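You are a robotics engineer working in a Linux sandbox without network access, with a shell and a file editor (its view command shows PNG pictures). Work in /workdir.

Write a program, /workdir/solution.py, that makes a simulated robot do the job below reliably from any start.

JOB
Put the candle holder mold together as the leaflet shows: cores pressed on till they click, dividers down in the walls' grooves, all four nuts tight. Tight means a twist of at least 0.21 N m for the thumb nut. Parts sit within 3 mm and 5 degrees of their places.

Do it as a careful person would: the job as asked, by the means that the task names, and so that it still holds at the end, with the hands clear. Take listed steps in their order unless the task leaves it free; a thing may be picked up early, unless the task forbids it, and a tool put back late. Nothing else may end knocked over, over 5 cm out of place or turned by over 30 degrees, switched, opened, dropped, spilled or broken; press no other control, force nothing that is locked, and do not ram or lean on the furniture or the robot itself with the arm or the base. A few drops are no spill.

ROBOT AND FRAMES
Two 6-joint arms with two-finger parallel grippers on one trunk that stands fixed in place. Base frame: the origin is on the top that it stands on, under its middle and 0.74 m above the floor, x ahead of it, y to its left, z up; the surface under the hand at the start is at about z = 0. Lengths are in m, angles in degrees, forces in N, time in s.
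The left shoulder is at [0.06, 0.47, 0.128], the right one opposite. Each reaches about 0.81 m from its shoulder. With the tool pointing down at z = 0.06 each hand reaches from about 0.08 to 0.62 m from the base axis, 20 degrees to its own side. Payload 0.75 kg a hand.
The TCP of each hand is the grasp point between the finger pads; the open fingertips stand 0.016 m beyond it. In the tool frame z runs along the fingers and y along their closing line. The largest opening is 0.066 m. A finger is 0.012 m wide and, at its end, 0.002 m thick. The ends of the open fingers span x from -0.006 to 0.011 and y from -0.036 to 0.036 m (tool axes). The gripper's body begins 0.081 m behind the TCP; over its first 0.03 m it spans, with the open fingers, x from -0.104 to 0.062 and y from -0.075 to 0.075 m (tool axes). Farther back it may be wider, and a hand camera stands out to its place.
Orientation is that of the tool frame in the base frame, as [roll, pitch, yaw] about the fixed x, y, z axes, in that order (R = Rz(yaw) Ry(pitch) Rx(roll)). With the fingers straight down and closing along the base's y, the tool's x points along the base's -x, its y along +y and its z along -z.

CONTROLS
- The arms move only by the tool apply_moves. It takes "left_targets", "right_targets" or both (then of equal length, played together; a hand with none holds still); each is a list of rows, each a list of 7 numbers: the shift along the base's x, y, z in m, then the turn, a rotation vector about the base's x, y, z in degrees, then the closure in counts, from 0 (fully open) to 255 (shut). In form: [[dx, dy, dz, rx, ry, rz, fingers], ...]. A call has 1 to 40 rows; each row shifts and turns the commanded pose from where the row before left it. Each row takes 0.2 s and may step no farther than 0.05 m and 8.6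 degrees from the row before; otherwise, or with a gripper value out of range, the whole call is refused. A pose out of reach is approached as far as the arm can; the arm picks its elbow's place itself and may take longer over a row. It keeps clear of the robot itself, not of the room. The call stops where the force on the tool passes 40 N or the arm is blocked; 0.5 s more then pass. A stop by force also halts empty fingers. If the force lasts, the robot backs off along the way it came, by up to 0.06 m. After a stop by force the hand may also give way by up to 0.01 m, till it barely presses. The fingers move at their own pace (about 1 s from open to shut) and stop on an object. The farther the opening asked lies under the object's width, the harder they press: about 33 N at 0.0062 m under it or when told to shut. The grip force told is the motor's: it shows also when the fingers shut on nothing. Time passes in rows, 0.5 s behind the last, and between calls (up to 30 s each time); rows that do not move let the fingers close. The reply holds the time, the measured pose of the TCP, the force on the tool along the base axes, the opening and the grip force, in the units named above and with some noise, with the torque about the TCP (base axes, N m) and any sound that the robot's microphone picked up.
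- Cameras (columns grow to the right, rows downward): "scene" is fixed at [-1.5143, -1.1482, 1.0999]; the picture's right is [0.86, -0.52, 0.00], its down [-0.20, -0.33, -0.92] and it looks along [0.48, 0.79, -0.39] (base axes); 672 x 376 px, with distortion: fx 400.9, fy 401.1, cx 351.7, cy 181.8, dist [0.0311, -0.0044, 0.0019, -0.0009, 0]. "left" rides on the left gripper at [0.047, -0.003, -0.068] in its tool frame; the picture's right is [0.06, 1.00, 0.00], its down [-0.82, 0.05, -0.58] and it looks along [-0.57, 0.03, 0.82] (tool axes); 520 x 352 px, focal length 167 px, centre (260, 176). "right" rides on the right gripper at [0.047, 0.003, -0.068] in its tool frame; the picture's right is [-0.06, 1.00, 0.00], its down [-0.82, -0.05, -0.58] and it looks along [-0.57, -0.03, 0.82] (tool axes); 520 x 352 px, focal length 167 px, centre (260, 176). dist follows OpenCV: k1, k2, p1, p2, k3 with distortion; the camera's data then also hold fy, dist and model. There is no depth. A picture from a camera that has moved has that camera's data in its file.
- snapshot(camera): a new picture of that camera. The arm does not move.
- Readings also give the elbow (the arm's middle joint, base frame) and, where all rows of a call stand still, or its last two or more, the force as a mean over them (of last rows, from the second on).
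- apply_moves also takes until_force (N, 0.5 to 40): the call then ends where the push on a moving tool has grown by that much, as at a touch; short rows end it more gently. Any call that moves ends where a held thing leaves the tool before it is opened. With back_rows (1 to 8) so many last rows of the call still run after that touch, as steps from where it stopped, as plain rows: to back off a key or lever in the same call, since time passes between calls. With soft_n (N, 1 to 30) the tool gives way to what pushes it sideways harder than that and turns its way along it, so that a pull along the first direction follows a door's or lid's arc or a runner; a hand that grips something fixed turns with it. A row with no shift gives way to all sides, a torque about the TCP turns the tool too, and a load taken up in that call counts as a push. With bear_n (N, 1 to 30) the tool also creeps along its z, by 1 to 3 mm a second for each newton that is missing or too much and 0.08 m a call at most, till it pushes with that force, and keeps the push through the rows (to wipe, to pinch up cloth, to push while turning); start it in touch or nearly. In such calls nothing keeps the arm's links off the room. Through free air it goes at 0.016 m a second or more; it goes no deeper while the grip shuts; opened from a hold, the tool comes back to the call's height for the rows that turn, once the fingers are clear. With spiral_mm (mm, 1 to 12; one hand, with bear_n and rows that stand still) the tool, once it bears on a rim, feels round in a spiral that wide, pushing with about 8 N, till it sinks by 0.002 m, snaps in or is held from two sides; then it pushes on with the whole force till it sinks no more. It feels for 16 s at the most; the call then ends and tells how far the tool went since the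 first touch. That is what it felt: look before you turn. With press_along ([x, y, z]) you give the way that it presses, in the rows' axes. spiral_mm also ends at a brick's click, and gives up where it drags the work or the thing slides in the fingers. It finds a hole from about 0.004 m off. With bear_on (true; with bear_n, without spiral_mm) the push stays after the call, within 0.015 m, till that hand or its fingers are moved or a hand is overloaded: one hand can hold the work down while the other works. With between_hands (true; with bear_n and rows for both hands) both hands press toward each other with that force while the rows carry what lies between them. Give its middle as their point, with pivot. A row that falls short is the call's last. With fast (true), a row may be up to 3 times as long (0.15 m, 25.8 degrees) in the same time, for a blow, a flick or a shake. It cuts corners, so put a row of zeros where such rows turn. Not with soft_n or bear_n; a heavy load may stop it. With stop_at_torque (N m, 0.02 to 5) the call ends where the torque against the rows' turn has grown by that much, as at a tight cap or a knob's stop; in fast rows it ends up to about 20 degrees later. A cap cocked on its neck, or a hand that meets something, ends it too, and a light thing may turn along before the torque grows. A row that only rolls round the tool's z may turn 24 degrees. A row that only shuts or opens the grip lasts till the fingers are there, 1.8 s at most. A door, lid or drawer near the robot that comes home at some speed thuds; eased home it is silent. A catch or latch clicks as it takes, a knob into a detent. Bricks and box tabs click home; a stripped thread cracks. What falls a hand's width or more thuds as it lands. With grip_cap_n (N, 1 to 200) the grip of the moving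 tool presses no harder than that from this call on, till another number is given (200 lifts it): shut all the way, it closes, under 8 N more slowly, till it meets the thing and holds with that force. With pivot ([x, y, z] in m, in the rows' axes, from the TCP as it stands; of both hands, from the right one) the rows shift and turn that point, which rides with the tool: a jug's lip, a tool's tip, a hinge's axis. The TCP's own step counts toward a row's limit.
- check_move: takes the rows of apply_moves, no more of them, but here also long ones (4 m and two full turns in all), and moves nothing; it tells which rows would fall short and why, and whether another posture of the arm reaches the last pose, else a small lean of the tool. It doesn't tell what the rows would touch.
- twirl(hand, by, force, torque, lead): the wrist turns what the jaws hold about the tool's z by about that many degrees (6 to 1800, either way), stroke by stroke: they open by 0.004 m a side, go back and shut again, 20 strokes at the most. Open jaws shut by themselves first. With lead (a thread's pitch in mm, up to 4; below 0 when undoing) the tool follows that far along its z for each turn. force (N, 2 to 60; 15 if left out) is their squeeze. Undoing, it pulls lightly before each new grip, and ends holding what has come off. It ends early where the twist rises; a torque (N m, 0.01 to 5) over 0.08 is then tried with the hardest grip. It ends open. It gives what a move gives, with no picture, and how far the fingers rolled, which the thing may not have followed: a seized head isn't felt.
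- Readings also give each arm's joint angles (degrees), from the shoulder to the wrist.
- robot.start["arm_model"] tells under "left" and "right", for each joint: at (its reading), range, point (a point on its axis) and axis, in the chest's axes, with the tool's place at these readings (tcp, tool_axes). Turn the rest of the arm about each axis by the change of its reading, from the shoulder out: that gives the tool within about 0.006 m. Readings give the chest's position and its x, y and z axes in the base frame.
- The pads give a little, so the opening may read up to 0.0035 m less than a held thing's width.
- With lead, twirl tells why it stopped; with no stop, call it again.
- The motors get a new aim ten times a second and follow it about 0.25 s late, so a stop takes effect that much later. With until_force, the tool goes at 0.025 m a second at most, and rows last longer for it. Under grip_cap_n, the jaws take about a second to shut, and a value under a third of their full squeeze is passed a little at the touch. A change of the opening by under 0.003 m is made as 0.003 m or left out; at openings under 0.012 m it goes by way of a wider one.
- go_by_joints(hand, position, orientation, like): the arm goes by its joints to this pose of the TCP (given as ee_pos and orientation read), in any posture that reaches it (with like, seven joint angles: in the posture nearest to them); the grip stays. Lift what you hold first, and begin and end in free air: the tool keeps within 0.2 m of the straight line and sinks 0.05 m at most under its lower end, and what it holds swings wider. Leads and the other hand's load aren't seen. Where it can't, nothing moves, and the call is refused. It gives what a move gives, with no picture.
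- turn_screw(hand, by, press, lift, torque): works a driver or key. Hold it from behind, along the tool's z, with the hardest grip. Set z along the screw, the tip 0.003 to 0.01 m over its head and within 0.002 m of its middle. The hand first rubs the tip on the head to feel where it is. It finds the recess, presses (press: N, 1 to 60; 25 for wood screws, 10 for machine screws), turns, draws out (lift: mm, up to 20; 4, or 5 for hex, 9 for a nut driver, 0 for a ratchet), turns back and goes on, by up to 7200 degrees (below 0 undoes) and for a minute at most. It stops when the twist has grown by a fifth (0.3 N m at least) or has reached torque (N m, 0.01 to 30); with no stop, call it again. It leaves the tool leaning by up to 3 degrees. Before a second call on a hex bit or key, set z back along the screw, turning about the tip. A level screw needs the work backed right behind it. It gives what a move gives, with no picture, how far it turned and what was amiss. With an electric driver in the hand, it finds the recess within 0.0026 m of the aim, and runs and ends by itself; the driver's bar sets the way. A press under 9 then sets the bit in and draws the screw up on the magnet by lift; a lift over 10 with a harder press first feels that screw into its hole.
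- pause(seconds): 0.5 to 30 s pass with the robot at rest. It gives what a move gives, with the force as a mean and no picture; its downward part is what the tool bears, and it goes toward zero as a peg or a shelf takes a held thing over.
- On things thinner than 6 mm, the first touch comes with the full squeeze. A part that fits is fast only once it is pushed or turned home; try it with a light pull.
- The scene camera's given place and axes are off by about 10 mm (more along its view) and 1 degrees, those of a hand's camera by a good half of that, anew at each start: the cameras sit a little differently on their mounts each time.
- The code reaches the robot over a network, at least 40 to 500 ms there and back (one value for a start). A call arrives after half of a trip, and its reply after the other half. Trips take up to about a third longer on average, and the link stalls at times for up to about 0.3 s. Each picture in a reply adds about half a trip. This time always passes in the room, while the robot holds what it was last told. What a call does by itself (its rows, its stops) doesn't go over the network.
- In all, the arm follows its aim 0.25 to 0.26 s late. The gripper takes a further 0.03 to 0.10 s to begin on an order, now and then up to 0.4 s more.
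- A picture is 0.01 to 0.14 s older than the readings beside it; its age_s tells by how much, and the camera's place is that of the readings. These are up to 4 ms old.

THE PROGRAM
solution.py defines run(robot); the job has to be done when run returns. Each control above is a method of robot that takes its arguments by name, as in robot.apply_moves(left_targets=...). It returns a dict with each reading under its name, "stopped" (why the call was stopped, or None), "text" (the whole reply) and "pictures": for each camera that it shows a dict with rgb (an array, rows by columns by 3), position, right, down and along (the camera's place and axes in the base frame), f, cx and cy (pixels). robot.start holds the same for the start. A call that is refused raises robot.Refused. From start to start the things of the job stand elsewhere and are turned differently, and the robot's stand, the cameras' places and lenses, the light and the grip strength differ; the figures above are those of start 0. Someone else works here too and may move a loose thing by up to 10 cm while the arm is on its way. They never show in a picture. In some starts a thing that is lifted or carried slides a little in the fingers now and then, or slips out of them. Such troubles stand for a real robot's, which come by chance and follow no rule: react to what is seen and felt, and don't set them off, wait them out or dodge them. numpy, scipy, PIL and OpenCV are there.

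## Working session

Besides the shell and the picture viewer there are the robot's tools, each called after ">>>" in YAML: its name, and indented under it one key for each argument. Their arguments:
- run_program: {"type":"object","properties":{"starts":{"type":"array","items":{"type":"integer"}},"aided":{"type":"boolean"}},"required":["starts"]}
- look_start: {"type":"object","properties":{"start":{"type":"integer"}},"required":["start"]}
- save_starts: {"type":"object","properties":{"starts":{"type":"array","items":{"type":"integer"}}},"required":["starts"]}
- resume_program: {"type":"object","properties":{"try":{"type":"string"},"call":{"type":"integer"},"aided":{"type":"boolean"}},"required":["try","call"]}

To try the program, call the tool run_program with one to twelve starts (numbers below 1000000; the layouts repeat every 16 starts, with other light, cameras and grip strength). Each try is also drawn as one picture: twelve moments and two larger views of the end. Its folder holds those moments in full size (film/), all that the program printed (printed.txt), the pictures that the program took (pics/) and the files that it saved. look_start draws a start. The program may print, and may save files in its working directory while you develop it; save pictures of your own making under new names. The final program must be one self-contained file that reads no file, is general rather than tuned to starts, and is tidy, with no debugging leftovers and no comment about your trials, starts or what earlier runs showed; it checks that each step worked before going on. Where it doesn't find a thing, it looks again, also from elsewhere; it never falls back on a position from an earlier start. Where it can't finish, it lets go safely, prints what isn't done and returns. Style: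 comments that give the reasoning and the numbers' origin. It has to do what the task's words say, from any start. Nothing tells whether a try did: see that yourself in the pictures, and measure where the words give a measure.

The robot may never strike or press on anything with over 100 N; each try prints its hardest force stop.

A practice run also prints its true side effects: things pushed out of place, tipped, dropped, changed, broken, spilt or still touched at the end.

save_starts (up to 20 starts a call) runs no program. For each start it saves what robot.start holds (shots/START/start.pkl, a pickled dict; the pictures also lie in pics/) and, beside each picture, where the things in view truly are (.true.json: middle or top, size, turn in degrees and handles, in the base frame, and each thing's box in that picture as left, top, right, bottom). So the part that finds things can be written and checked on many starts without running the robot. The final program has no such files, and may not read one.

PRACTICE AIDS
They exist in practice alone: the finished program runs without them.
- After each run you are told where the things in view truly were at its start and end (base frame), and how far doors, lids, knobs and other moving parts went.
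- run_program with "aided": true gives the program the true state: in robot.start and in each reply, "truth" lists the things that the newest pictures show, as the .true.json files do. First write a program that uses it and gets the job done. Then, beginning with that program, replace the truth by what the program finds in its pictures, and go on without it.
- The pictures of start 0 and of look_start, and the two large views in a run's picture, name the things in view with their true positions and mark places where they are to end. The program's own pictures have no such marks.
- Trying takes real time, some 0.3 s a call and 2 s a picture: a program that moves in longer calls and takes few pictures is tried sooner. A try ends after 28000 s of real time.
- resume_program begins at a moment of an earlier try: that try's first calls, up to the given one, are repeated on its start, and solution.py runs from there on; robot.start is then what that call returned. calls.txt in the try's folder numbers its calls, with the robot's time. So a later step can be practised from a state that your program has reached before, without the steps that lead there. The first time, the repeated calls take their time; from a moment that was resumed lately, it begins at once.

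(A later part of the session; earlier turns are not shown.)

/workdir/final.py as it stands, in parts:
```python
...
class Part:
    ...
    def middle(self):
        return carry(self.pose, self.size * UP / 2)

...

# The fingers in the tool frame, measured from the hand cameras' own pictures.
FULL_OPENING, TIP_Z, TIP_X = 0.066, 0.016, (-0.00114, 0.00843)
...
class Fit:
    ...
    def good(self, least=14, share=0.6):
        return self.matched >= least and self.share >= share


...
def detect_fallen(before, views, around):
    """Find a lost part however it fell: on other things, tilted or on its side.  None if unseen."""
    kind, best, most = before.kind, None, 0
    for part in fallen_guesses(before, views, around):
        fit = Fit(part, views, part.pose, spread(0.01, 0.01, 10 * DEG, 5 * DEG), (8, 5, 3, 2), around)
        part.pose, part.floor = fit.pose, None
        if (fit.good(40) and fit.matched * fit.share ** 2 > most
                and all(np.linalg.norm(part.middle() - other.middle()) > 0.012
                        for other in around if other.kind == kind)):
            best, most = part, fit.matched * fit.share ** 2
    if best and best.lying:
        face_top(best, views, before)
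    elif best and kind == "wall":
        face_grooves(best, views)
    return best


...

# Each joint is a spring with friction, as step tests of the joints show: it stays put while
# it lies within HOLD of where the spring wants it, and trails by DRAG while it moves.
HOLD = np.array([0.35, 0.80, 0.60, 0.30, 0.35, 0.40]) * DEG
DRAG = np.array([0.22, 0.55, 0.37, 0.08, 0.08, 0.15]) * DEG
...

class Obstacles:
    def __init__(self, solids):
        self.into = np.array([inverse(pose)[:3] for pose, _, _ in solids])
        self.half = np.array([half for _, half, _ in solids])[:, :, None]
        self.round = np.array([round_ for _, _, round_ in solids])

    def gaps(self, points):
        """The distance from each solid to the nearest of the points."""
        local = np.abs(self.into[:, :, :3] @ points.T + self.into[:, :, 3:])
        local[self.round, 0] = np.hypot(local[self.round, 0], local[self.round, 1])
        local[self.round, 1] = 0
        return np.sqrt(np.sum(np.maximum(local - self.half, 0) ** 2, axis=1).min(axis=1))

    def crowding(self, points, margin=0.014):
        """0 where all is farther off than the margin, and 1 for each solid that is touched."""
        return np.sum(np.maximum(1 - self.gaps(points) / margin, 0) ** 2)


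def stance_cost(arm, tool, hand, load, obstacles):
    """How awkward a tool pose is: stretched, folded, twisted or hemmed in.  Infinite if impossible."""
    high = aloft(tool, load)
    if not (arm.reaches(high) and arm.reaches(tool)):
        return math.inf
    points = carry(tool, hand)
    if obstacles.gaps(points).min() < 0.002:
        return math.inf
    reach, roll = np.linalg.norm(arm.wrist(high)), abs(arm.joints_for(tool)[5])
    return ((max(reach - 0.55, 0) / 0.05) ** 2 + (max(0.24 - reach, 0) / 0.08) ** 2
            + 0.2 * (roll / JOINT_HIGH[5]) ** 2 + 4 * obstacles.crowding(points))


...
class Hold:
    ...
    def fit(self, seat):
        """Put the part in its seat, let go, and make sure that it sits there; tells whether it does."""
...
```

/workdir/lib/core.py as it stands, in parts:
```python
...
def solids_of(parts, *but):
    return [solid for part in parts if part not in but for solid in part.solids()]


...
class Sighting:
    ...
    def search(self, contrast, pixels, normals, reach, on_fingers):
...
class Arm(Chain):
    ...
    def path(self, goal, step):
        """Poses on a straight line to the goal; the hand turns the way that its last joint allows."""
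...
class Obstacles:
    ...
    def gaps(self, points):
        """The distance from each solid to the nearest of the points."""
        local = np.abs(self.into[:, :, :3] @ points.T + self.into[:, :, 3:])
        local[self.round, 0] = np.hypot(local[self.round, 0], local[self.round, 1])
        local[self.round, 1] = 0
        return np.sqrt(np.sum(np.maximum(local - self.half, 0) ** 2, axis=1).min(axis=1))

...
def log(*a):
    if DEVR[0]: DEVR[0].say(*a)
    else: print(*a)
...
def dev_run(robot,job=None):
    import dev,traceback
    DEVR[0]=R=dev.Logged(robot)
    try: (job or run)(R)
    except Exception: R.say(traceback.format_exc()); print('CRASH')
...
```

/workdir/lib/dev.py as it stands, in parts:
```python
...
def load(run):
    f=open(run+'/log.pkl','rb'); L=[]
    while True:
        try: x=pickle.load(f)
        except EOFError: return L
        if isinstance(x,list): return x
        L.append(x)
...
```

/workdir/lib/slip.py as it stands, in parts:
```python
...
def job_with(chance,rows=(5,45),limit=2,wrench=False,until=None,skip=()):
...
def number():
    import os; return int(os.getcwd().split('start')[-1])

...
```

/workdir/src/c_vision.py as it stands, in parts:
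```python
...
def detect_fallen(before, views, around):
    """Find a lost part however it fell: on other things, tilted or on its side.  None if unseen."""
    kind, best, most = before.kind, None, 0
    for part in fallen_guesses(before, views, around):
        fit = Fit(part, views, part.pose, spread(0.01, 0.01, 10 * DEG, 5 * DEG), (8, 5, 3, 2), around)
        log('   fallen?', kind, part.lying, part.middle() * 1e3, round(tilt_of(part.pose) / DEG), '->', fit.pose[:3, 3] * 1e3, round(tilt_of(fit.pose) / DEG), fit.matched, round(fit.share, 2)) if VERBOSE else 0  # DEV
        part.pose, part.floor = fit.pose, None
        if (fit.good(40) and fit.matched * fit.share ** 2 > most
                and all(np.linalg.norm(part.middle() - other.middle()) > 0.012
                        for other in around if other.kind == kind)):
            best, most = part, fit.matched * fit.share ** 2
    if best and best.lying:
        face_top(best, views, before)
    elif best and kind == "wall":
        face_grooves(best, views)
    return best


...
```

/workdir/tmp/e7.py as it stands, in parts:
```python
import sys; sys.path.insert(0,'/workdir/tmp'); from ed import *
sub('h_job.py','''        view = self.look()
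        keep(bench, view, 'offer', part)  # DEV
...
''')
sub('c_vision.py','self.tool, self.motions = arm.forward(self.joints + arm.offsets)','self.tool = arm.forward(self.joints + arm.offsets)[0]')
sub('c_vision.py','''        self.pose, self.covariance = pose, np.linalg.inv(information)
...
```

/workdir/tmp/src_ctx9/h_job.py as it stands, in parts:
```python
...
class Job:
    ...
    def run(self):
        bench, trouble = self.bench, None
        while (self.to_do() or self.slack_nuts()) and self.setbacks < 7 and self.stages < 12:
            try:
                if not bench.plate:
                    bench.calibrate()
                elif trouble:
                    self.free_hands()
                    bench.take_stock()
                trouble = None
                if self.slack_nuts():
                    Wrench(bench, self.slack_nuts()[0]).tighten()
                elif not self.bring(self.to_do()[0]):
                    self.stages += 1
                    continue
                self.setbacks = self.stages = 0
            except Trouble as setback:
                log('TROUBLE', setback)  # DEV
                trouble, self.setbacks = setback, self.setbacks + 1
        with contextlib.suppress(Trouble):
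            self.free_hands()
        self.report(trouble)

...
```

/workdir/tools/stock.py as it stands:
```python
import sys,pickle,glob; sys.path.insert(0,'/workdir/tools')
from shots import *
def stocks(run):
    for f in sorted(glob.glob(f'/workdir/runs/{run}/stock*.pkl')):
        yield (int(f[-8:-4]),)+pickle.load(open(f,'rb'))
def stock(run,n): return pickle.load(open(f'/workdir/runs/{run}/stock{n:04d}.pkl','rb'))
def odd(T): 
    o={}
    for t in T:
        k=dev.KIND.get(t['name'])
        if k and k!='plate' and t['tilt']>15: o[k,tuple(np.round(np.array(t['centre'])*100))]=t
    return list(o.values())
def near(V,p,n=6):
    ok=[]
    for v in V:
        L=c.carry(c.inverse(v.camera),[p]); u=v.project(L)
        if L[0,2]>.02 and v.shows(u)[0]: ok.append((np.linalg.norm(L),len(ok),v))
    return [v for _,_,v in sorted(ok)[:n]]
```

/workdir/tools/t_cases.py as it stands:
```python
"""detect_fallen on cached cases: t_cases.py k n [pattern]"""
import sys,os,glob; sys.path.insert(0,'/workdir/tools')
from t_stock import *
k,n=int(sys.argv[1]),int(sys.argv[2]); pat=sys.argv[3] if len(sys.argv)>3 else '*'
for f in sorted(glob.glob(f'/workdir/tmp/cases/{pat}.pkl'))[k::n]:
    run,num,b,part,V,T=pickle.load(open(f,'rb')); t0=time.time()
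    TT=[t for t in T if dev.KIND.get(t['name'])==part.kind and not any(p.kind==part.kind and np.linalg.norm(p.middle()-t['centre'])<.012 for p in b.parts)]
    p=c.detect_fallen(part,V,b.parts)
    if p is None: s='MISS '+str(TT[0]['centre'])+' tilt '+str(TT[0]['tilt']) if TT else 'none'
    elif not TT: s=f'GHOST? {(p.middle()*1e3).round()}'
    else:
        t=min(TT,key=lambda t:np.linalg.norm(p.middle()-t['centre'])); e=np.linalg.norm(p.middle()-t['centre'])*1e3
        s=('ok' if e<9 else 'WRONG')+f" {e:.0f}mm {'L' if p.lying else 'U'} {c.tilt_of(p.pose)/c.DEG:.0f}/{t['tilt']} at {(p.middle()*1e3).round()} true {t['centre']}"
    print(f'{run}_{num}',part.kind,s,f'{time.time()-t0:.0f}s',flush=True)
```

```bash
cd /workdir; for i in $(seq 50); do pgrep -f t_cases.py >/dev/null || break; sleep 10; done; sort tmp/cb0.txt tmp/cb1.txt > tmp/cB.txt; awk '{print $2,$3}' tmp/cB.txt | sort | uniq -c;  grep -v " ok " tmp/cB.txt | grep -v " none " | cut -c1-130 | tail -5; cat > tmp/g.py <<'E'
import sys,re; sys.path.insert(0,'/workdir/tools')
from t_stock import *
for f in ('cA','cB'):
  out=[]
  for l in open(f'/workdir/tmp/{f}.txt'):
    m=re.search(r'(?:at|GHOST\?) \[([^\]]*)\]',l)
    if not m: continue
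    run,num,b,part,V,T=pickle.load(open(f'/workdir/tmp/cases/{l.split()[0]}.pkl','rb'))
    P=np.array([float(x) for x in m.group(1).split()])/1e3
    g=c.Obstacles(c.solids_of(b.parts)).gaps(P[None]).min()
    out.append((round(g*1e3,1),l.strip()[:110]))
  for o in sorted(out)[:7]: print(f,o)
E
python3 tmp/g.py
```

```text
      8 core ok
      2 divider GHOST?
      2 divider WRONG
     77 divider ok
      5 nut GHOST?
     64 nut ok
      1 wall WRONG
      6 wall ok
032_start96_362 nut GHOST? [219. -20.  42.] 14s
032_start99_470 nut GHOST? [260. -67.  48.] 13s
033_start101_486 nut GHOST? [335.  -1.  42.] 11s
033_start102_550 nut GHOST? [316. -14.  32.] 11s
033_start105_571 nut GHOST? [325. -18.  42.] 11s
cA (np.float64(0.0), '033_start100_550 nut WRONG 86mm U 51/90 at [314.   1.   2.] true [0.315, 0.076, 0.045] 10s')
cA (np.float64(0.0), '033_start100_730 nut WRONG 70mm U 43/90 at [153.  34.   2.] true [0.159, 0.084, 0.05] 11s')
cA (np.float64(0.2), '032_start94_831 nut WRONG 79mm U 44/170 at [322. -22.   0.] true [0.331, 0.044, 0.042] 11s')
cA (np.float64(3.3), '032_start93_273 divider ok 2mm L 27/83 at [210. -40.  39.] true [0.21, -0.042, 0.039] 16s')
cA (np.float64(3.4), '030_start89_786 divider ok 3mm L 2/90 at [317. -71.  38.] true [0.314, -0.07, 0.038] 17s')
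cA (np.float64(3.5), '031_start96_220 divider ok 4mm U 2/180 at [175.  -7.  35.] true [0.176, -0.004, 0.037] 17s')
cA (np.float64(3.6), '031_start95_300 divider ok 2mm L 7/90 at [304. -35.  61.] true [0.306, -0.035, 0.06] 19s')
cB (np.float64(3.3), '032_start93_273 divider ok 2mm L 27/83 at [210. -40.  39.] true [0.21, -0.042, 0.039] 19s')
cB (np.float64(3.4), '030_start89_786 divider ok 3mm L 1/90 at [317. -71.  38.] true [0.314, -0.07, 0.038] 22s')
cB (np.float64(3.5), '031_start96_220 divider ok 4mm U 3/180 at [175.  -7.  35.] true [0.176, -0.004, 0.037] 19s')
cB (np.float64(3.6), '031_start95_300 divider ok 2mm L 7/90 at [304. -35.  61.] true [0.306, -0.035, 0.06] 21s')
cB (np.float64(3.8), '031_start99_264 divider ok 3mm L 2/90 at [240.  10.  39.] true [0.238, 0.009, 0.038] 23s')
cB (np.float64(4.0), '031_start93_206 divider ok 2mm L 4/90 at [319.  52.  20.] true [0.317, 0.051, 0.02] 24s')
cB (np.float64(4.0), '032_start99_213 divider ok 2mm L 3/90 at [245.  13.  39.] true [0.244, 0.012, 0.038] 21s')
```

```bash
cd /workdir; python3 - <<'E'
import sys,re; sys.path.insert(0,'/workdir/tmp'); from ed import *
s=open('/workdir/src/f_plan.py').read()
a=s.index('class Obstacles:'); b=s.index('def stance_cost')
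block=s[a:b]
open('/workdir/src/f_plan.py','w').write(s[:a]+s[b:])
sub('b_parts.py','# The fingers in the tool frame,', block+'# The fingers in the tool frame,')
sub('c_vision.py','''    kind, best, most = before.kind, None, 0
''','''    best, most, known = None, 0, Obstacles(solids_of(around))
''')
sub('c_vision.py',"log('   fallen?', kind,","log('   fallen?', part.kind,")
sub('c_vision.py','''        if (fit.good(40) and fit.matched * fit.share ** 2 > most
                and all(np.linalg.norm(part.middle() - other.middle()) > 0.012
                        for other in around if other.kind == kind)):
            best, most = part, fit.matched * fit.share ** 2
''','''        score, inside_another = fit.matched * fit.share ** 2, known.gaps(part.middle()[None]).min() < 0.001
        if fit.good(40) and score > most and not inside_another:
            best, most = part, score
''')
sub('c_vision.py','elif best and kind == "wall":','elif best and best.kind == "wall":')
sub('h_job.py','''                log('TROUBLE', setback)  # DEV
''','''                log('TROUBLE', setback)  # DEV
                print(f"Setback: {setback}.")
''')
sub('d_arm.py','''# Each joint is a spring with friction, as step tests of the joints show: it stays put while
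# it lies within HOLD of where the spring wants it, and trails by DRAG while it moves.''','''# Each joint is a spring with friction: it stays put while it lies within HOLD of where the spring
# wants it, and trails by DRAG while it moves.  The values are measured from its answer to small steps.''')
E
sh tools/build.sh; python3 tools/unused.py; awk 'length>110' final.py | head; diff tmp/final_ctx9a.py final.py | head -100; python3 tools/t_cases.py 0 1 '033_start10[025]_*' | cut -c1-120
```

```text
undefined set()
368a369,386
> class Obstacles:
>     def __init__(self, solids):
>         self.into = np.array([inverse(pose)[:3] for pose, _, _ in solids])
>         self.half = np.array([half for _, half, _ in solids])[:, :, None]
>         self.round = np.array([round_ for _, _, round_ in solids])
> 
>     def gaps(self, points):
>         """The distance from each solid to the nearest of the points."""
>         local = np.abs(self.into[:, :, :3] @ points.T + self.into[:, :, 3:])
>         local[self.round, 0] = np.hypot(local[self.round, 0], local[self.round, 1])
>         local[self.round, 1] = 0
>         return np.sqrt(np.sum(np.maximum(local - self.half, 0) ** 2, axis=1).min(axis=1))
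> 
>     def crowding(self, points, margin=0.014):
>         """0 where all is farther off than the margin, and 1 for each solid that is touched."""
>         return np.sum(np.maximum(1 - self.gaps(points) / margin, 0) ** 2)
> 
> 
584,585c602,605
<     """For each view an image: 1 where a kind's colour shows on none of the known parts, -1 where
<     another colour does, and 0 where the fingers, those parts or glare may hide it."""
---
>     """For each view an image: 1 where a kind's colour shows, -1 where another colour does, and 0 where
>     the fingers, glare or known parts of that kind may hide it.
> 
>     Other known parts may lie in front of it or behind it, so they speak only weakly against it."""
595c615
<                 image[cover] = np.maximum(image[cover], 0) * (part.kind != kind)
---
>                 image[cover] = np.maximum(image[cover], -0.15) * (part.kind != kind)
723c743
<     kind, best, most = before.kind, None, 0
---
>     best, most, known = None, 0, Obstacles(solids_of(around))
727,730c747,749
<         if (fit.good(40) and fit.matched * fit.share ** 2 > most
<                 and all(np.linalg.norm(part.middle() - other.middle()) > 0.012
<                         for other in around if other.kind == kind)):
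<             best, most = part, fit.matched * fit.share ** 2
---
>         score, inside_another = fit.matched * fit.share ** 2, known.gaps(part.middle()[None]).min() < 0.001
>         if fit.good(40) and score > most and not inside_another:
>             best, most = part, score
733c752
<     elif best and kind == "wall":
---
>     elif best and best.kind == "wall":
795,796c814,815
< # Each joint is a spring with friction, as step tests of the joints show: it stays put while
< # it lies within HOLD of where the spring wants it, and trails by DRAG while it moves.
---
> # Each joint is a spring with friction: it stays put while it lies within HOLD of where the spring
> # wants it, and trails by DRAG while it moves.  The values are measured from its answer to small steps.
1143,1160d1161
< class Obstacles:
<     def __init__(self, solids):
<         self.into = np.array([inverse(pose)[:3] for pose, _, _ in solids])
<         self.half = np.array([half for _, half, _ in solids])[:, :, None]
<         self.round = np.array([round_ for _, _, round_ in solids])
< 
<     def gaps(self, points):
<         """The distance from each solid to the nearest of the points."""
<         local = np.abs(self.into[:, :, :3] @ points.T + self.into[:, :, 3:])
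<         local[self.round, 0] = np.hypot(local[self.round, 0], local[self.round, 1])
<         local[self.round, 1] = 0
<         return np.sqrt(np.sum(np.maximum(local - self.half, 0) ** 2, axis=1).min(axis=1))
< 
<     def crowding(self, points, margin=0.014):
<         """0 where all is farther off than the margin, and 1 for each solid that is touched."""
<         return np.sum(np.maximum(1 - self.gaps(points) / margin, 0) ** 2)
< 
< 
2009a2011
>                 print(f"Setback: {setback}.")
033_start100_1036 nut ok 6mm L 8/90 at [165.  86.  50.] true [0.159, 0.084, 0.05] 14s
033_start100_201 divider ok 6mm L 32/68 at [193.  73.  46.] true [0.187, 0.072, 0.046] 19s
033_start100_550 nut ok 7mm L 3/90 at [322.  78.  45.] true [0.315, 0.076, 0.045] 16s
033_start100_640 nut ok 8mm L 8/90 at [534.  36.  14.] true [0.527, 0.032, 0.014] 12s
033_start100_730 nut ok 6mm L 4/90 at [165.  85.  50.] true [0.159, 0.084, 0.05] 15s
033_start100_974 nut ok 6mm U 1/0 at [239.  64.  41.] true [0.233, 0.062, 0.042] 17s
033_start102_1196 nut ok 2mm U 2/180 at [319. -52.  42.] true [0.318, -0.054, 0.042] 11s
033_start102_210 divider ok 3mm L 2/90 at [329.  -7.  40.] true [0.329, -0.01, 0.038] 20s
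033_start102_251 divider ok 2mm L 2/90 at [316. 148.  21.] true [0.316, 0.146, 0.02] 20s
033_start102_427 nut ok 3mm L 8/84 at [355. -62.  48.] true [0.355, -0.065, 0.048] 15s
033_start102_492 nut ok 3mm U 9/10 at [316. -32.  42.] true [0.315, -0.035, 0.042] 17s
033_start102_550 nut GHOST? [316. -14.  32.] 15s
033_start105_270 divider ok 3mm L 22/90 at [310.  98.  34.] true [0.307, 0.098, 0.033] 24s
033_start105_311 divider ok 4mm L 3/90 at [307. 125.  20.] true [0.303, 0.126, 0.02] 21s
033_start105_424 nut ok 4mm U 1/180 at [318.  -4.  42.] true [0.315, -0.003, 0.042] 13s
033_start105_571 nut GHOST? [325. -18.  42.] 13s
033_start105_637 nut ok 4mm U 0/0 at [312.  -2.  42.] true [0.309, -0.001, 0.042] 12s
```

```bash
cd /workdir; cat > solution.py <<'E'
import sys; sys.path.insert(0,'/workdir/lib')
import core, slip, drops
def run(robot): core.dev_run(robot, slip.into_mold if slip.number()%2 else slip.job_with({'core':.4,'wall':.4,'divider':.4,'nut':.4},limit=1))
E
```

```text
(no output)
```

>>> run_program:
  starts: [108,109,110,111,112,113,114,115,116,117]
  aided: true

```text
start 108: the program ran to its end; ended at 2271 s after 991 calls; force stops 0; side effects: none; picture: runs/035_start108/film.png
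truly, at the start (base frame, m): mold base plate middle [0.28, 0.026, 0.038], turned -90.0 degrees; grooved mold wall middle [0.267, 0.247, 0.02], turned 168.0 degrees; grooved mold wall middle [0.345, 0.398, 0.02], turned -175.0 degrees; mold divider middle [0.221, -0.205, 0.026], turned -90.0 degrees; mold divider middle [0.257, -0.205, 0.026], turned -90.0 degrees; mold divider middle [0.293, -0.205, 0.026], turned -90.0 degrees; mold divider middle [0.329, -0.205, 0.026], turned -90.0 degrees; round mold core middle [0.387, 0.156, 0.009], turned -87.0 degrees; round mold core middle [0.406, -0.129, 0.009], turned -30.0 degrees; round mold core middle [0.391, -0.053, 0.009], turned 69.0 degrees; thumb nut middle [0.165, 0.017, 0.007], turned 116.0 degrees; thumb nut middle [0.406, -0.202, 0.007], turned -109.0 degrees; thumb nut middle [0.178, -0.327, 0.007], turned -112.0 degrees; thumb nut middle [0.299, -0.314, 0.007], turned 23.0 degrees; poured mosaic piece middle [0.413, 0.506, 0.008], turned -140.0 degrees; poured mosaic piece middle [0.316, 0.506, 0.008], turned -75.0 degrees
truly, at the end (base frame, m): mold base plate middle [0.28, 0.025, 0.038], turned -90.0 degrees; grooved mold wall middle [0.323, 0.026, 0.037], turned 90.0 degrees; grooved mold wall middle [0.236, 0.025, 0.037], turned -90.0 degrees; mold divider middle [0.28, 0.06, 0.037], turned 0.0 degrees; mold divider middle [0.278, 0.129, 0.037], turned 0.0 degrees; mold divider middle [0.279, -0.01, 0.037], turned -180.0 degrees; mold divider middle [0.28, -0.078, 0.037], turned -180.0 degrees; round mold core middle [0.28, 0.025, 0.026], turned -108.0 degrees; round mold core middle [0.28, -0.044, 0.026], turned 174.0 degrees; round mold core middle [0.279, 0.094, 0.026], turned 8.0 degrees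; thumb nut middle [0.236, 0.149, 0.071], turned 120.0 degrees; thumb nut middle [0.323, -0.099, 0.071], turned -78.0 degrees; thumb nut middle [0.238, -0.099, 0.071], turned -80.0 degrees; thumb nut middle [0.321, 0.149, 0.071], turned -44.0 degrees; poured mosaic piece middle [0.21, 0.504, 0.008], turned -120.0 degrees; poured mosaic piece middle [0.316, 0.506, 0.008], turned -75.0 degrees
Setback: slipped.
Setback: slipped.
Setback: slipped.
Setback: slipped.
Setback: slipped.
The mold is together, and all four nuts are tight.

start 109: the program ran to its end; ended at 2043 s after 904 calls; force stops 0; side effects: none; picture: runs/035_start109/film.png
truly, at the start (base frame, m): mold base plate middle [0.229, -0.04, 0.038], turned -136.0 degrees; grooved mold wall middle [0.283, 0.155, 0.02], turned 0.0 degrees; grooved mold wall middle [0.291, 0.277, 0.02], turned -170.0 degrees; mold divider middle [0.271, -0.255, 0.026], turned -90.0 degrees; mold divider middle [0.307, -0.255, 0.026], turned -90.0 degrees; mold divider middle [0.343, -0.255, 0.026], turned -90.0 degrees; mold divider middle [0.379, -0.255, 0.026], turned -90.0 degrees; round mold core middle [0.418, 0.364, 0.009], turned 5.0 degrees; round mold core middle [0.487, -0.129, 0.009], turned -101.0 degrees; round mold core middle [0.47, 0.022, 0.009], turned -107.0 degrees; thumb nut middle [0.495, -0.232, 0.007], turned 122.0 degrees; thumb nut middle [0.427, -0.267, 0.007], turned -125.0 degrees; thumb nut middle [0.251, -0.395, 0.007], turned -71.0 degrees; thumb nut middle [0.506, -0.297, 0.007], turned 148.0 degrees; poured mosaic piece middle [0.366, 0.456, 0.008], turned -75.0 degrees; poured mosaic piece middle [0.463, 0.456, 0.008], turned -140.0 degrees
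truly, at the end (base frame, m): mold base plate middle [0.231, -0.033, 0.038], turned -135.0 degrees; grooved mold wall middle [0.2, -0.002, 0.037], turned -135.0 degrees; grooved mold wall middle [0.261, -0.064, 0.037], turned 45.0 degrees; mold divider middle [0.157, -0.105, 0.037], turned -45.0 degrees; mold divider middle [0.256, -0.008, 0.037], turned -45.0 degrees; mold divider middle [0.304, 0.041, 0.037], turned 135.0 degrees; mold divider middle [0.205, -0.057, 0.037], turned 135.0 degrees; round mold core middle [0.28, 0.016, 0.026], turned -2.0 degrees; round mold core middle [0.231, -0.033, 0.026], turned 120.0 degrees; round mold core middle [0.182, -0.081, 0.026], turned -146.0 degrees; thumb nut middle [0.349, 0.024, 0.071], turned 60.0 degrees; thumb nut middle [0.173, -0.15, 0.071], turned -88.0 degrees; thumb nut middle [0.289, 0.085, 0.071], turned 13.0 degrees; thumb nut middle [0.113, -0.09, 0.071], turned 29.0 degrees; poured mosaic piece middle [0.26, 0.454, 0.008], turned -120.0 degrees; poured mosaic piece middle [0.366, 0.456, 0.008], turned -75.0 degrees
Setback: the core is not where it was.
Setback: slipped.
Setback: slipped.
Setback: slipped.
Setback: slipped.
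The mold is together, and all four nuts are tight.

start 110: the program ran to its end; ended at 1434 s after 680 calls; force stops 0; side effects: none; picture: runs/035_start110/film.png
truly, at the start (base frame, m): mold base plate middle [0.247, 0.062, 0.038], turned -22.0 degrees; grooved mold wall middle [0.357, 0.208, 0.02], turned -178.0 degrees; grooved mold wall middle [0.478, 0.332, 0.02], turned -12.0 degrees; mold divider middle [0.271, -0.255, 0.026], turned -90.0 degrees; mold divider middle [0.307, -0.255, 0.026], turned -90.0 degrees; mold divider middle [0.343, -0.255, 0.026], turned -90.0 degrees; mold divider middle [0.379, -0.255, 0.026], turned -90.0 degrees; round mold core middle [0.307, -0.152, 0.009], turned 72.0 degrees; round mold core middle [0.454, -0.034, 0.009], turned 52.0 degrees; round mold core middle [0.375, -0.133, 0.009], turned -174.0 degrees; thumb nut middle [0.493, -0.31, 0.007], turned 152.0 degrees; thumb nut middle [0.368, -0.356, 0.007], turned -26.0 degrees; thumb nut middle [0.231, -0.119, 0.007], turned -169.0 degrees; leaflet middle [0.643, -0.007, 0.133], turned -89.0 degrees
truly, at the end (base frame, m): mold base plate middle [0.246, 0.061, 0.038], turned -22.0 degrees; grooved mold wall middle [0.262, 0.101, 0.037], turned 158.0 degrees; grooved mold wall middle [0.231, 0.021, 0.037], turned -22.0 degrees; mold divider middle [0.279, 0.048, 0.037], turned 68.0 degrees; mold divider middle [0.15, 0.098, 0.037], turned -112.0 degrees; mold divider middle [0.215, 0.073, 0.037], turned -112.0 degrees; mold divider middle [0.343, 0.023, 0.037], turned -112.0 degrees; round mold core middle [0.246, 0.061, 0.026], turned -55.0 degrees; round mold core middle [0.182, 0.086, 0.026], turned -114.0 degrees; round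 mold core middle [0.31, 0.035, 0.026], turned 50.0 degrees; thumb nut middle [0.346, -0.025, 0.071], turned 112.0 degrees; thumb nut middle [0.147, 0.146, 0.071], turned 59.0 degrees; thumb nut middle [0.116, 0.067, 0.071], turned 141.0 degrees; poured mosaic piece middle [0.26, 0.454, 0.008], turned -120.0 degrees; poured mosaic piece middle [0.366, 0.456, 0.008], turned -75.0 degrees; poured mosaic piece middle [0.26, 0.555, 0.008], turned -20.0 degrees
Setback: slipped.
Setback: slipped.
Setback: slipped.
Setback: slipped.
Setback: slipped.
The mold is together, and all four nuts are tight.

start 111: the program ran to its end; ended at 1807 s after 763 calls; force stops 0; side effects: none; picture: runs/035_start111/film.png
truly, at the start (base frame, m): mold base plate middle [0.34, 0.03, 0.038], turned -90.0 degrees; grooved mold wall middle [0.276, 0.254, 0.02], turned 165.0 degrees; grooved mold wall middle [0.514, 0.36, 0.02], turned -7.0 degrees; mold divider middle [0.271, -0.205, 0.026], turned -90.0 degrees; mold divider middle [0.307, -0.205, 0.026], turned -90.0 degrees; mold divider middle [0.343, -0.205, 0.026], turned -90.0 degrees; mold divider middle [0.379, -0.205, 0.026], turned -90.0 degrees; round mold core middle [0.467, -0.05, 0.009], turned 86.0 degrees; round mold core middle [0.454, 0.138, 0.009], turned -52.0 degrees; round mold core middle [0.22, 0.068, 0.009], turned -146.0 degrees; thumb nut middle [0.102, -0.126, 0.007], turned 128.0 degrees; thumb nut middle [0.55, -0.258, 0.007], turned 38.0 degrees; thumb nut middle [0.305, -0.374, 0.007], turned 97.0 degrees; thumb nut middle [0.208, -0.102, 0.007], turned -100.0 degrees; leaflet middle [0.615, 0.082, 0.133], turned -90.0 degrees; large mixing cup middle [0.62, -0.44, 0.054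], turned 131.0 degrees
truly, at the end (base frame, m): mold base plate middle [0.34, 0.03, 0.038], turned -90.0 degrees; grooved mold wall middle [0.383, 0.03, 0.037], turned 90.0 degrees; grooved mold wall middle [0.297, 0.03, 0.037], turned -90.0 degrees; mold divider middle [0.339, -0.073, 0.037], turned 180.0 degrees; mold divider middle [0.339, 0.065, 0.037], turned 0.0 degrees; mold divider middle [0.339, 0.134, 0.037], turned 0.0 degrees; mold divider middle [0.339, -0.004, 0.037], turned 0.0 degrees; round mold core middle [0.34, -0.039, 0.026], turned -142.0 degrees; round mold core middle [0.34, 0.03, 0.026], turned -40.0 degrees; round mold core middle [0.34, 0.099, 0.026], turned -152.0 degrees; thumb nut middle [0.298, -0.094, 0.071], turned -16.0 degrees; thumb nut middle [0.382, 0.154, 0.071], turned -52.0 degrees; thumb nut middle [0.297, 0.154, 0.071], turned -41.0 degrees; thumb nut middle [0.383, -0.094, 0.071], turned -47.0 degrees; poured mosaic piece middle [0.26, 0.504, 0.008], turned -120.0 degrees; poured mosaic piece middle [0.366, 0.506, 0.008], turned -75.0 degrees
Setback: slipped.
Setback: slipped.
Setback: slipped.
Setback: slipped.
The mold is together, and all four nuts are tight.

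start 112: the program ran to its end; ended at 1500 s after 646 calls; force stops 0; side effects: none; picture: runs/035_start112/film.png
truly, at the start (base frame, m): mold base plate middle [0.207, -0.013, 0.038], turned 108.0 degrees; grooved mold wall middle [0.295, 0.182, 0.02], turned -177.0 degrees; grooved mold wall middle [0.304, 0.31, 0.02], turned -5.0 degrees; mold divider middle [0.271, -0.255, 0.026], turned -90.0 degrees; mold divider middle [0.307, -0.255, 0.026], turned -90.0 degrees; mold divider middle [0.343, -0.255, 0.026], turned -90.0 degrees; mold divider middle [0.379, -0.255, 0.026], turned -90.0 degrees; round mold core middle [0.41, -0.001, 0.009], turned -30.0 degrees; round mold core middle [0.44, -0.092, 0.009], turned -66.0 degrees; round mold core middle [0.451, -0.343, 0.009], turned 169.0 degrees; thumb nut middle [0.422, -0.172, 0.007], turned -160.0 degrees; thumb nut middle [0.55, -0.283, 0.007], turned 177.0 degrees; thumb nut middle [0.487, -0.197, 0.007], turned 72.0 degrees; thumb nut middle [0.363, -0.325, 0.007], turned 110.0 degrees; leaflet middle [0.634, -0.02, 0.133], turned -90.0 degrees; large mixing cup middle [0.62, -0.49, 0.054], turned 131.0 degrees
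truly, at the end (base frame, m): mold base plate middle [0.207, -0.013, 0.038], turned 108.0 degrees; grooved mold wall middle [0.248, 0.0, 0.037], turned 108.0 degrees; grooved mold wall middle [0.166, -0.026, 0.037], turned -72.0 degrees; mold divider middle [0.175, 0.086, 0.037], turned -163.0 degrees; mold divider middle [0.195, 0.02, 0.037], turned -163.0 degrees; mold divider middle [0.217, -0.045, 0.037], turned -163.0 degrees; mold divider middle [0.238, -0.112, 0.037], turned -163.0 degrees; round mold core middle [0.186, 0.053, 0.026], turned 37.0 degrees; round mold core middle [0.228, -0.079, 0.026], turned -19.0 degrees; round mold core middle [0.207, -0.013, 0.026], turned -147.0 degrees; thumb nut middle [0.129, 0.092, 0.071], turned -28.0 degrees; thumb nut middle [0.21, 0.118, 0.071], turned -83.0 degrees; thumb nut middle [0.204, -0.144, 0.071], turned 55.0 degrees; thumb nut middle [0.285, -0.118, 0.071], turned 153.0 degrees; poured mosaic piece middle [0.26, 0.454, 0.008], turned -120.0 degrees; poured mosaic piece middle [0.366, 0.456, 0.008], turned -75.0 degrees
Setback: slipped.
Setback: slipped.
Setback: something is in the way of the fingers at the divider.
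Setback: something is in the way of the fingers at the divider.
Setback: slipped.
Setback: the nut is not where it was.
The mold is together, and all four nuts are tight.

start 113: the program ran to its end; ended at 2276 s after 954 calls; force stops 0; side effects: none; picture: runs/035_start113/film.png
truly, at the start (base frame, m): mold base plate middle [0.287, -0.069, 0.038], turned -87.0 degrees; grooved mold wall middle [0.205, 0.147, 0.02], turned -180.0 degrees; grooved mold wall middle [0.387, 0.281, 0.02], turned 174.0 degrees; mold divider middle [0.221, -0.305, 0.026], turned -90.0 degrees; mold divider middle [0.257, -0.305, 0.026], turned -90.0 degrees; mold divider middle [0.293, -0.305, 0.026], turned -90.0 degrees; mold divider middle [0.329, -0.305, 0.026], turned -90.0 degrees; round mold core middle [0.397, 0.072, 0.009], turned 11.0 degrees; round mold core middle [0.41, -0.193, 0.009], turned 99.0 degrees; round mold core middle [0.131, -0.225, 0.009], turned -131.0 degrees; thumb nut middle [0.498, -0.378, 0.007], turned -177.0 degrees; thumb nut middle [0.39, -0.479, 0.007], turned 174.0 degrees; thumb nut middle [0.331, -0.398, 0.007], turned -61.0 degrees; thumb nut middle [0.11, -0.344, 0.007], turned -104.0 degrees; poured mosaic piece middle [0.412, 0.508, 0.008], turned -55.0 degrees; poured mosaic piece middle [0.413, 0.406, 0.008], turned -140.0 degrees
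truly, at the end (base frame, m): mold base plate middle [0.286, -0.067, 0.038], turned -87.0 degrees; grooved mold wall middle [0.329, -0.065, 0.037], turned 93.0 degrees; grooved mold wall middle [0.243, -0.069, 0.037], turned -87.0 degrees; mold divider middle [0.29, -0.17, 0.037], turned -177.0 degrees; mold divider middle [0.285, -0.033, 0.037], turned 2.0 degrees; mold divider middle [0.282, 0.036, 0.037], turned 2.0 degrees; mold divider middle [0.287, -0.102, 0.037], turned -177.0 degrees; round mold core middle [0.282, 0.002, 0.026], turned -17.0 degrees; round mold core middle [0.289, -0.136, 0.026], turned 121.0 degrees; round mold core middle [0.286, -0.067, 0.026], turned -157.0 degrees; thumb nut middle [0.322, 0.058, 0.071], turned -70.0 degrees; thumb nut middle [0.334, -0.189, 0.071], turned 145.0 degrees; thumb nut middle [0.249, -0.193, 0.071], turned -1.0 degrees; thumb nut middle [0.237, 0.054, 0.071], turned -4.0 degrees; poured mosaic piece middle [0.21, 0.404, 0.008], turned -120.0 degrees; poured mosaic piece middle [0.316, 0.406, 0.008], turned -75.0 degrees
Setback: slipped.
Setback: slipped.
Setback: slipped.
Setback: slipped.
The mold is together, and all four nuts are tight.

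start 114: the program ran to its end; ended at 2290 s after 960 calls; force stops 0; side effects: none; picture: runs/035_start114/film.png
truly, at the start (base frame, m): mold base plate middle [0.189, 0.044, 0.038], turned 80.0 degrees; grooved mold wall middle [0.339, 0.265, 0.02], turned 178.0 degrees; grooved mold wall middle [0.435, 0.343, 0.02], turned -1.0 degrees; mold divider middle [0.221, -0.205, 0.026], turned -90.0 degrees; mold divider middle [0.257, -0.205, 0.026], turned -90.0 degrees; mold divider middle [0.293, -0.205, 0.026], turned -90.0 degrees; mold divider middle [0.329, -0.205, 0.026], turned -90.0 degrees; round mold core middle [0.429, 0.422, 0.009], turned -136.0 degrees; round mold core middle [0.354, -0.067, 0.009], turned 105.0 degrees; round mold core middle [0.343, 0.205, 0.009], turned 74.0 degrees; thumb nut middle [0.42, 0.024, 0.007], turned 124.0 degrees; thumb nut middle [0.2, -0.283, 0.007], turned 71.0 degrees; thumb nut middle [0.444, -0.367, 0.007], turned 90.0 degrees; leaflet middle [0.576, -0.004, 0.133], turned -90.0 degrees; large mixing cup middle [0.57, -0.44, 0.054], turned 131.0 degrees; large mixing cup middle [0.62, -0.36, 0.054], turned -86.0 degrees
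truly, at the end (base frame, m): mold base plate middle [0.189, 0.043, 0.038], turned 80.0 degrees; grooved mold wall middle [0.232, 0.036, 0.037], turned 80.0 degrees; grooved mold wall middle [0.147, 0.051, 0.037], turned -100.0 degrees; mold divider middle [0.17, -0.058, 0.037], turned -10.0 degrees; mold divider middle [0.184, 0.01, 0.037], turned 170.0 degrees; mold divider middle [0.209, 0.145, 0.037], turned -10.0 degrees; mold divider middle [0.195, 0.077, 0.037], turned -10.0 degrees; round mold core middle [0.201, 0.111, 0.026], turned -77.0 degrees; round mold core middle [0.177, -0.025, 0.026], turned 132.0 degrees; round mold core middle [0.189, 0.043, 0.026], turned 17.0 degrees; thumb nut middle [0.253, 0.158, 0.071], turned -119.0 degrees; thumb nut middle [0.125, -0.071, 0.071], turned 91.0 degrees; thumb nut middle [0.209, -0.086, 0.071], turned 24.0 degrees; thumb nut middle [0.17, 0.173, 0.071], turned -58.0 degrees; poured mosaic piece middle [0.21, 0.504, 0.008], turned -120.0 degrees; poured mosaic piece middle [0.21, 0.605, 0.008], turned -20.0 degrees
Setback: slipped.
Setback: slipped.
Setback: slipped.
Setback: the right arm stopped: stopped in row 6 (right hand): the force on the tool changed by as much as was asked; the commanded pose now lies on the row's line, as far along as the tool got.
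Setback: slipped.
Setback: slipped.
The mold is together, and all four nuts are tight.

start 115: the program ran to its end; ended at 2004 s after 911 calls; force stops 0; side effects: none; picture: runs/035_start115/film.png
truly, at the start (base frame, m): mold base plate middle [0.257, -0.045, 0.038], turned 99.0 degrees; grooved mold wall middle [0.323, 0.15, 0.02], turned 177.0 degrees; grooved mold wall middle [0.233, 0.314, 0.02], turned -149.0 degrees; mold divider middle [0.271, -0.255, 0.026], turned -90.0 degrees; mold divider middle [0.307, -0.255, 0.026], turned -90.0 degrees; mold divider middle [0.343, -0.255, 0.026], turned -90.0 degrees; mold divider middle [0.379, -0.255, 0.026], turned -90.0 degrees; round mold core middle [0.418, -0.04, 0.009], turned 60.0 degrees; round mold core middle [0.441, -0.269, 0.009], turned 36.0 degrees; round mold core middle [0.404, -0.116, 0.009], turned 13.0 degrees; thumb nut middle [0.517, -0.316, 0.007], turned 111.0 degrees; thumb nut middle [0.261, -0.458, 0.007], turned -155.0 degrees; thumb nut middle [0.445, -0.346, 0.007], turned 42.0 degrees; thumb nut middle [0.227, -0.329, 0.007], turned 136.0 degrees; poured mosaic piece middle [0.366, 0.456, 0.008], turned -75.0 degrees; poured mosaic piece middle [0.463, 0.456, 0.008], turned -140.0 degrees
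truly, at the end (base frame, m): mold base plate middle [0.257, -0.046, 0.038], turned 100.0 degrees; grooved mold wall middle [0.299, -0.039, 0.037], turned 100.0 degrees; grooved mold wall middle [0.214, -0.053, 0.037], turned -80.0 degrees; mold divider middle [0.262, -0.08, 0.037], turned -170.0 degrees; mold divider middle [0.25, -0.011, 0.037], turned -171.0 degrees; mold divider middle [0.238, 0.055, 0.037], turned -171.0 degrees; mold divider middle [0.274, -0.148, 0.037], turned -170.0 degrees; round mold core middle [0.245, 0.022, 0.026], turned 178.0 degrees; round mold core middle [0.268, -0.114, 0.026], turned 149.0 degrees; round mold core middle [0.257, -0.046, 0.026], turned 29.0 degrees; thumb nut middle [0.278, 0.083, 0.071], turned -127.0 degrees; thumb nut middle [0.194, 0.069, 0.071], turned 164.0 degrees; thumb nut middle [0.319, -0.161, 0.071], turned -93.0 degrees; thumb nut middle [0.235, -0.175, 0.071], turned -164.0 degrees; poured mosaic piece middle [0.26, 0.454, 0.008], turned -120.0 degrees; poured mosaic piece middle [0.366, 0.456, 0.008], turned -75.0 degrees
Setback: slipped.
Setback: slipped.
Setback: slipped.
Setback: slipped.
The mold is together, and all four nuts are tight.

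start 116: the program ran to its end; ended at 1979 s after 756 calls; force stops 0; side effects: none; picture: runs/035_start116/film.png
truly, at the start (base frame, m): mold base plate middle [0.226, 0.068, 0.038], turned -11.0 degrees; grooved mold wall middle [0.332, 0.239, 0.02], turned -159.0 degrees; grooved mold wall middle [0.452, 0.377, 0.02], turned -169.0 degrees; mold divider middle [0.271, -0.205, 0.026], turned -90.0 degrees; mold divider middle [0.307, -0.205, 0.026], turned -90.0 degrees; mold divider middle [0.343, -0.205, 0.026], turned -90.0 degrees; mold divider middle [0.379, -0.205, 0.026], turned -90.0 degrees; round mold core middle [0.42, -0.149, 0.009], turned 88.0 degrees; round mold core middle [0.476, 0.093, 0.009], turned 35.0 degrees; round mold core middle [0.242, -0.118, 0.009], turned 0.0 degrees; thumb nut middle [0.141, -0.24, 0.007], turned 79.0 degrees; thumb nut middle [0.514, -0.233, 0.007], turned -30.0 degrees; thumb nut middle [0.399, -0.308, 0.007], turned -117.0 degrees; thumb nut middle [0.408, -0.401, 0.007], turned -21.0 degrees; poured mosaic piece middle [0.366, 0.506, 0.008], turned -75.0 degrees; poured mosaic piece middle [0.463, 0.506, 0.008], turned -140.0 degrees
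truly, at the end (base frame, m): mold base plate middle [0.225, 0.067, 0.038], turned -11.0 degrees; grooved mold wall middle [0.217, 0.025, 0.037], turned -11.0 degrees; grooved mold wall middle [0.235, 0.11, 0.037], turned 169.0 degrees; mold divider middle [0.259, 0.059, 0.037], turned -102.0 degrees; mold divider middle [0.124, 0.087, 0.037], turned -102.0 degrees; mold divider middle [0.191, 0.074, 0.037], turned -102.0 degrees; mold divider middle [0.327, 0.047, 0.037], turned 79.0 degrees; round mold core middle [0.293, 0.054, 0.026], turned -87.0 degrees; round mold core middle [0.225, 0.067, 0.026], turned -126.0 degrees; round mold core middle [0.158, 0.081, 0.026], turned -110.0 degrees; thumb nut middle [0.141, -0.24, 0.007], turned 79.0 degrees; thumb nut middle [0.514, -0.233, 0.007], turned -30.0 degrees; thumb nut middle [0.408, -0.401, 0.007], turned -21.0 degrees; poured mosaic piece middle [0.26, 0.504, 0.008], turned -120.0 degrees; poured mosaic piece middle [0.366, 0.506, 0.008], turned -75.0 degrees; poured mosaic piece middle [0.26, 0.605, 0.008], turned -20.0 degrees
Setback: slipped.
Setback: the wall is not where it was.
Setback: slipped.
Setback: slipped.
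Setback: slipped.
Setback: the right arm fell short of its aim.
Setback: the right arm fell short of its aim.
Setback: the right arm fell short of its aim.
Setback: the right arm fell short of its aim.
Setback: the right arm fell short of its aim.
Setback: the right arm fell short of its aim.
Not done: 4 nut(s) not fitted.  Last trouble: the right arm fell short of its aim.

start 117: the program ran to its end; ended at 2681 s after 1223 calls; force stops 0; side effects: none; picture: runs/035_start117/film.png
truly, at the start (base frame, m): mold base plate middle [0.33, -0.01, 0.038], turned -91.0 degrees; grooved mold wall middle [0.358, 0.218, 0.02], turned -177.0 degrees; grooved mold wall middle [0.413, 0.314, 0.02], turned -174.0 degrees; mold divider middle [0.271, -0.255, 0.026], turned -90.0 degrees; mold divider middle [0.307, -0.255, 0.026], turned -90.0 degrees; mold divider middle [0.343, -0.255, 0.026], turned -90.0 degrees; mold divider middle [0.379, -0.255, 0.026], turned -90.0 degrees; round mold core middle [0.469, 0.078, 0.009], turned 5.0 degrees; round mold core middle [0.476, 0.012, 0.009], turned -31.0 degrees; round mold core middle [0.484, 0.154, 0.009], turned -160.0 degrees; thumb nut middle [0.33, -0.365, 0.007], turned -37.0 degrees; thumb nut middle [0.47, -0.227, 0.007], turned -17.0 degrees; thumb nut middle [0.418, -0.395, 0.007], turned 80.0 degrees; thumb nut middle [0.185, -0.058, 0.007], turned 51.0 degrees; leaflet middle [0.638, -0.059, 0.133], turned -91.0 degrees; large mixing cup middle [0.62, -0.49, 0.054], turned 131.0 degrees
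truly, at the end (base frame, m): mold base plate middle [0.33, -0.01, 0.038], turned -91.0 degrees; grooved mold wall middle [0.373, -0.01, 0.037], turned 90.0 degrees; grooved mold wall middle [0.287, -0.009, 0.037], turned -90.0 degrees; mold divider middle [0.331, 0.025, 0.037], turned 179.0 degrees; mold divider middle [0.332, 0.094, 0.037], turned 179.0 degrees; mold divider middle [0.328, -0.044, 0.037], turned -1.0 degrees; mold divider middle [0.329, -0.113, 0.037], turned 180.0 degrees; round mold core middle [0.33, -0.01, 0.026], turned -36.0 degrees; round mold core middle [0.329, -0.079, 0.026], turned -106.0 degrees; round mold core middle [0.33, 0.059, 0.026], turned -66.0 degrees; thumb nut middle [0.288, 0.115, 0.071], turned -126.0 degrees; thumb nut middle [0.373, 0.114, 0.071], turned 28.0 degrees; thumb nut middle [0.371, -0.134, 0.071], turned 42.0 degrees; thumb nut middle [0.286, -0.133, 0.071], turned 168.0 degrees; poured mosaic piece middle [0.366, 0.456, 0.008], turned -75.0 degrees; poured mosaic piece middle [0.463, 0.456, 0.008], turned -140.0 degrees
Setback: the core does not go into its place.
Setback: slipped.
Setback: something lies where the divider was to stand.
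Setback: slipped.
Setback: the nut is not where it was.
Setback: slipped.
Setback: the nut is not where it was.
Setback: slipped.
Setback: the nut does not stand where it was put.
The mold is together, and all four nuts are tight.
```

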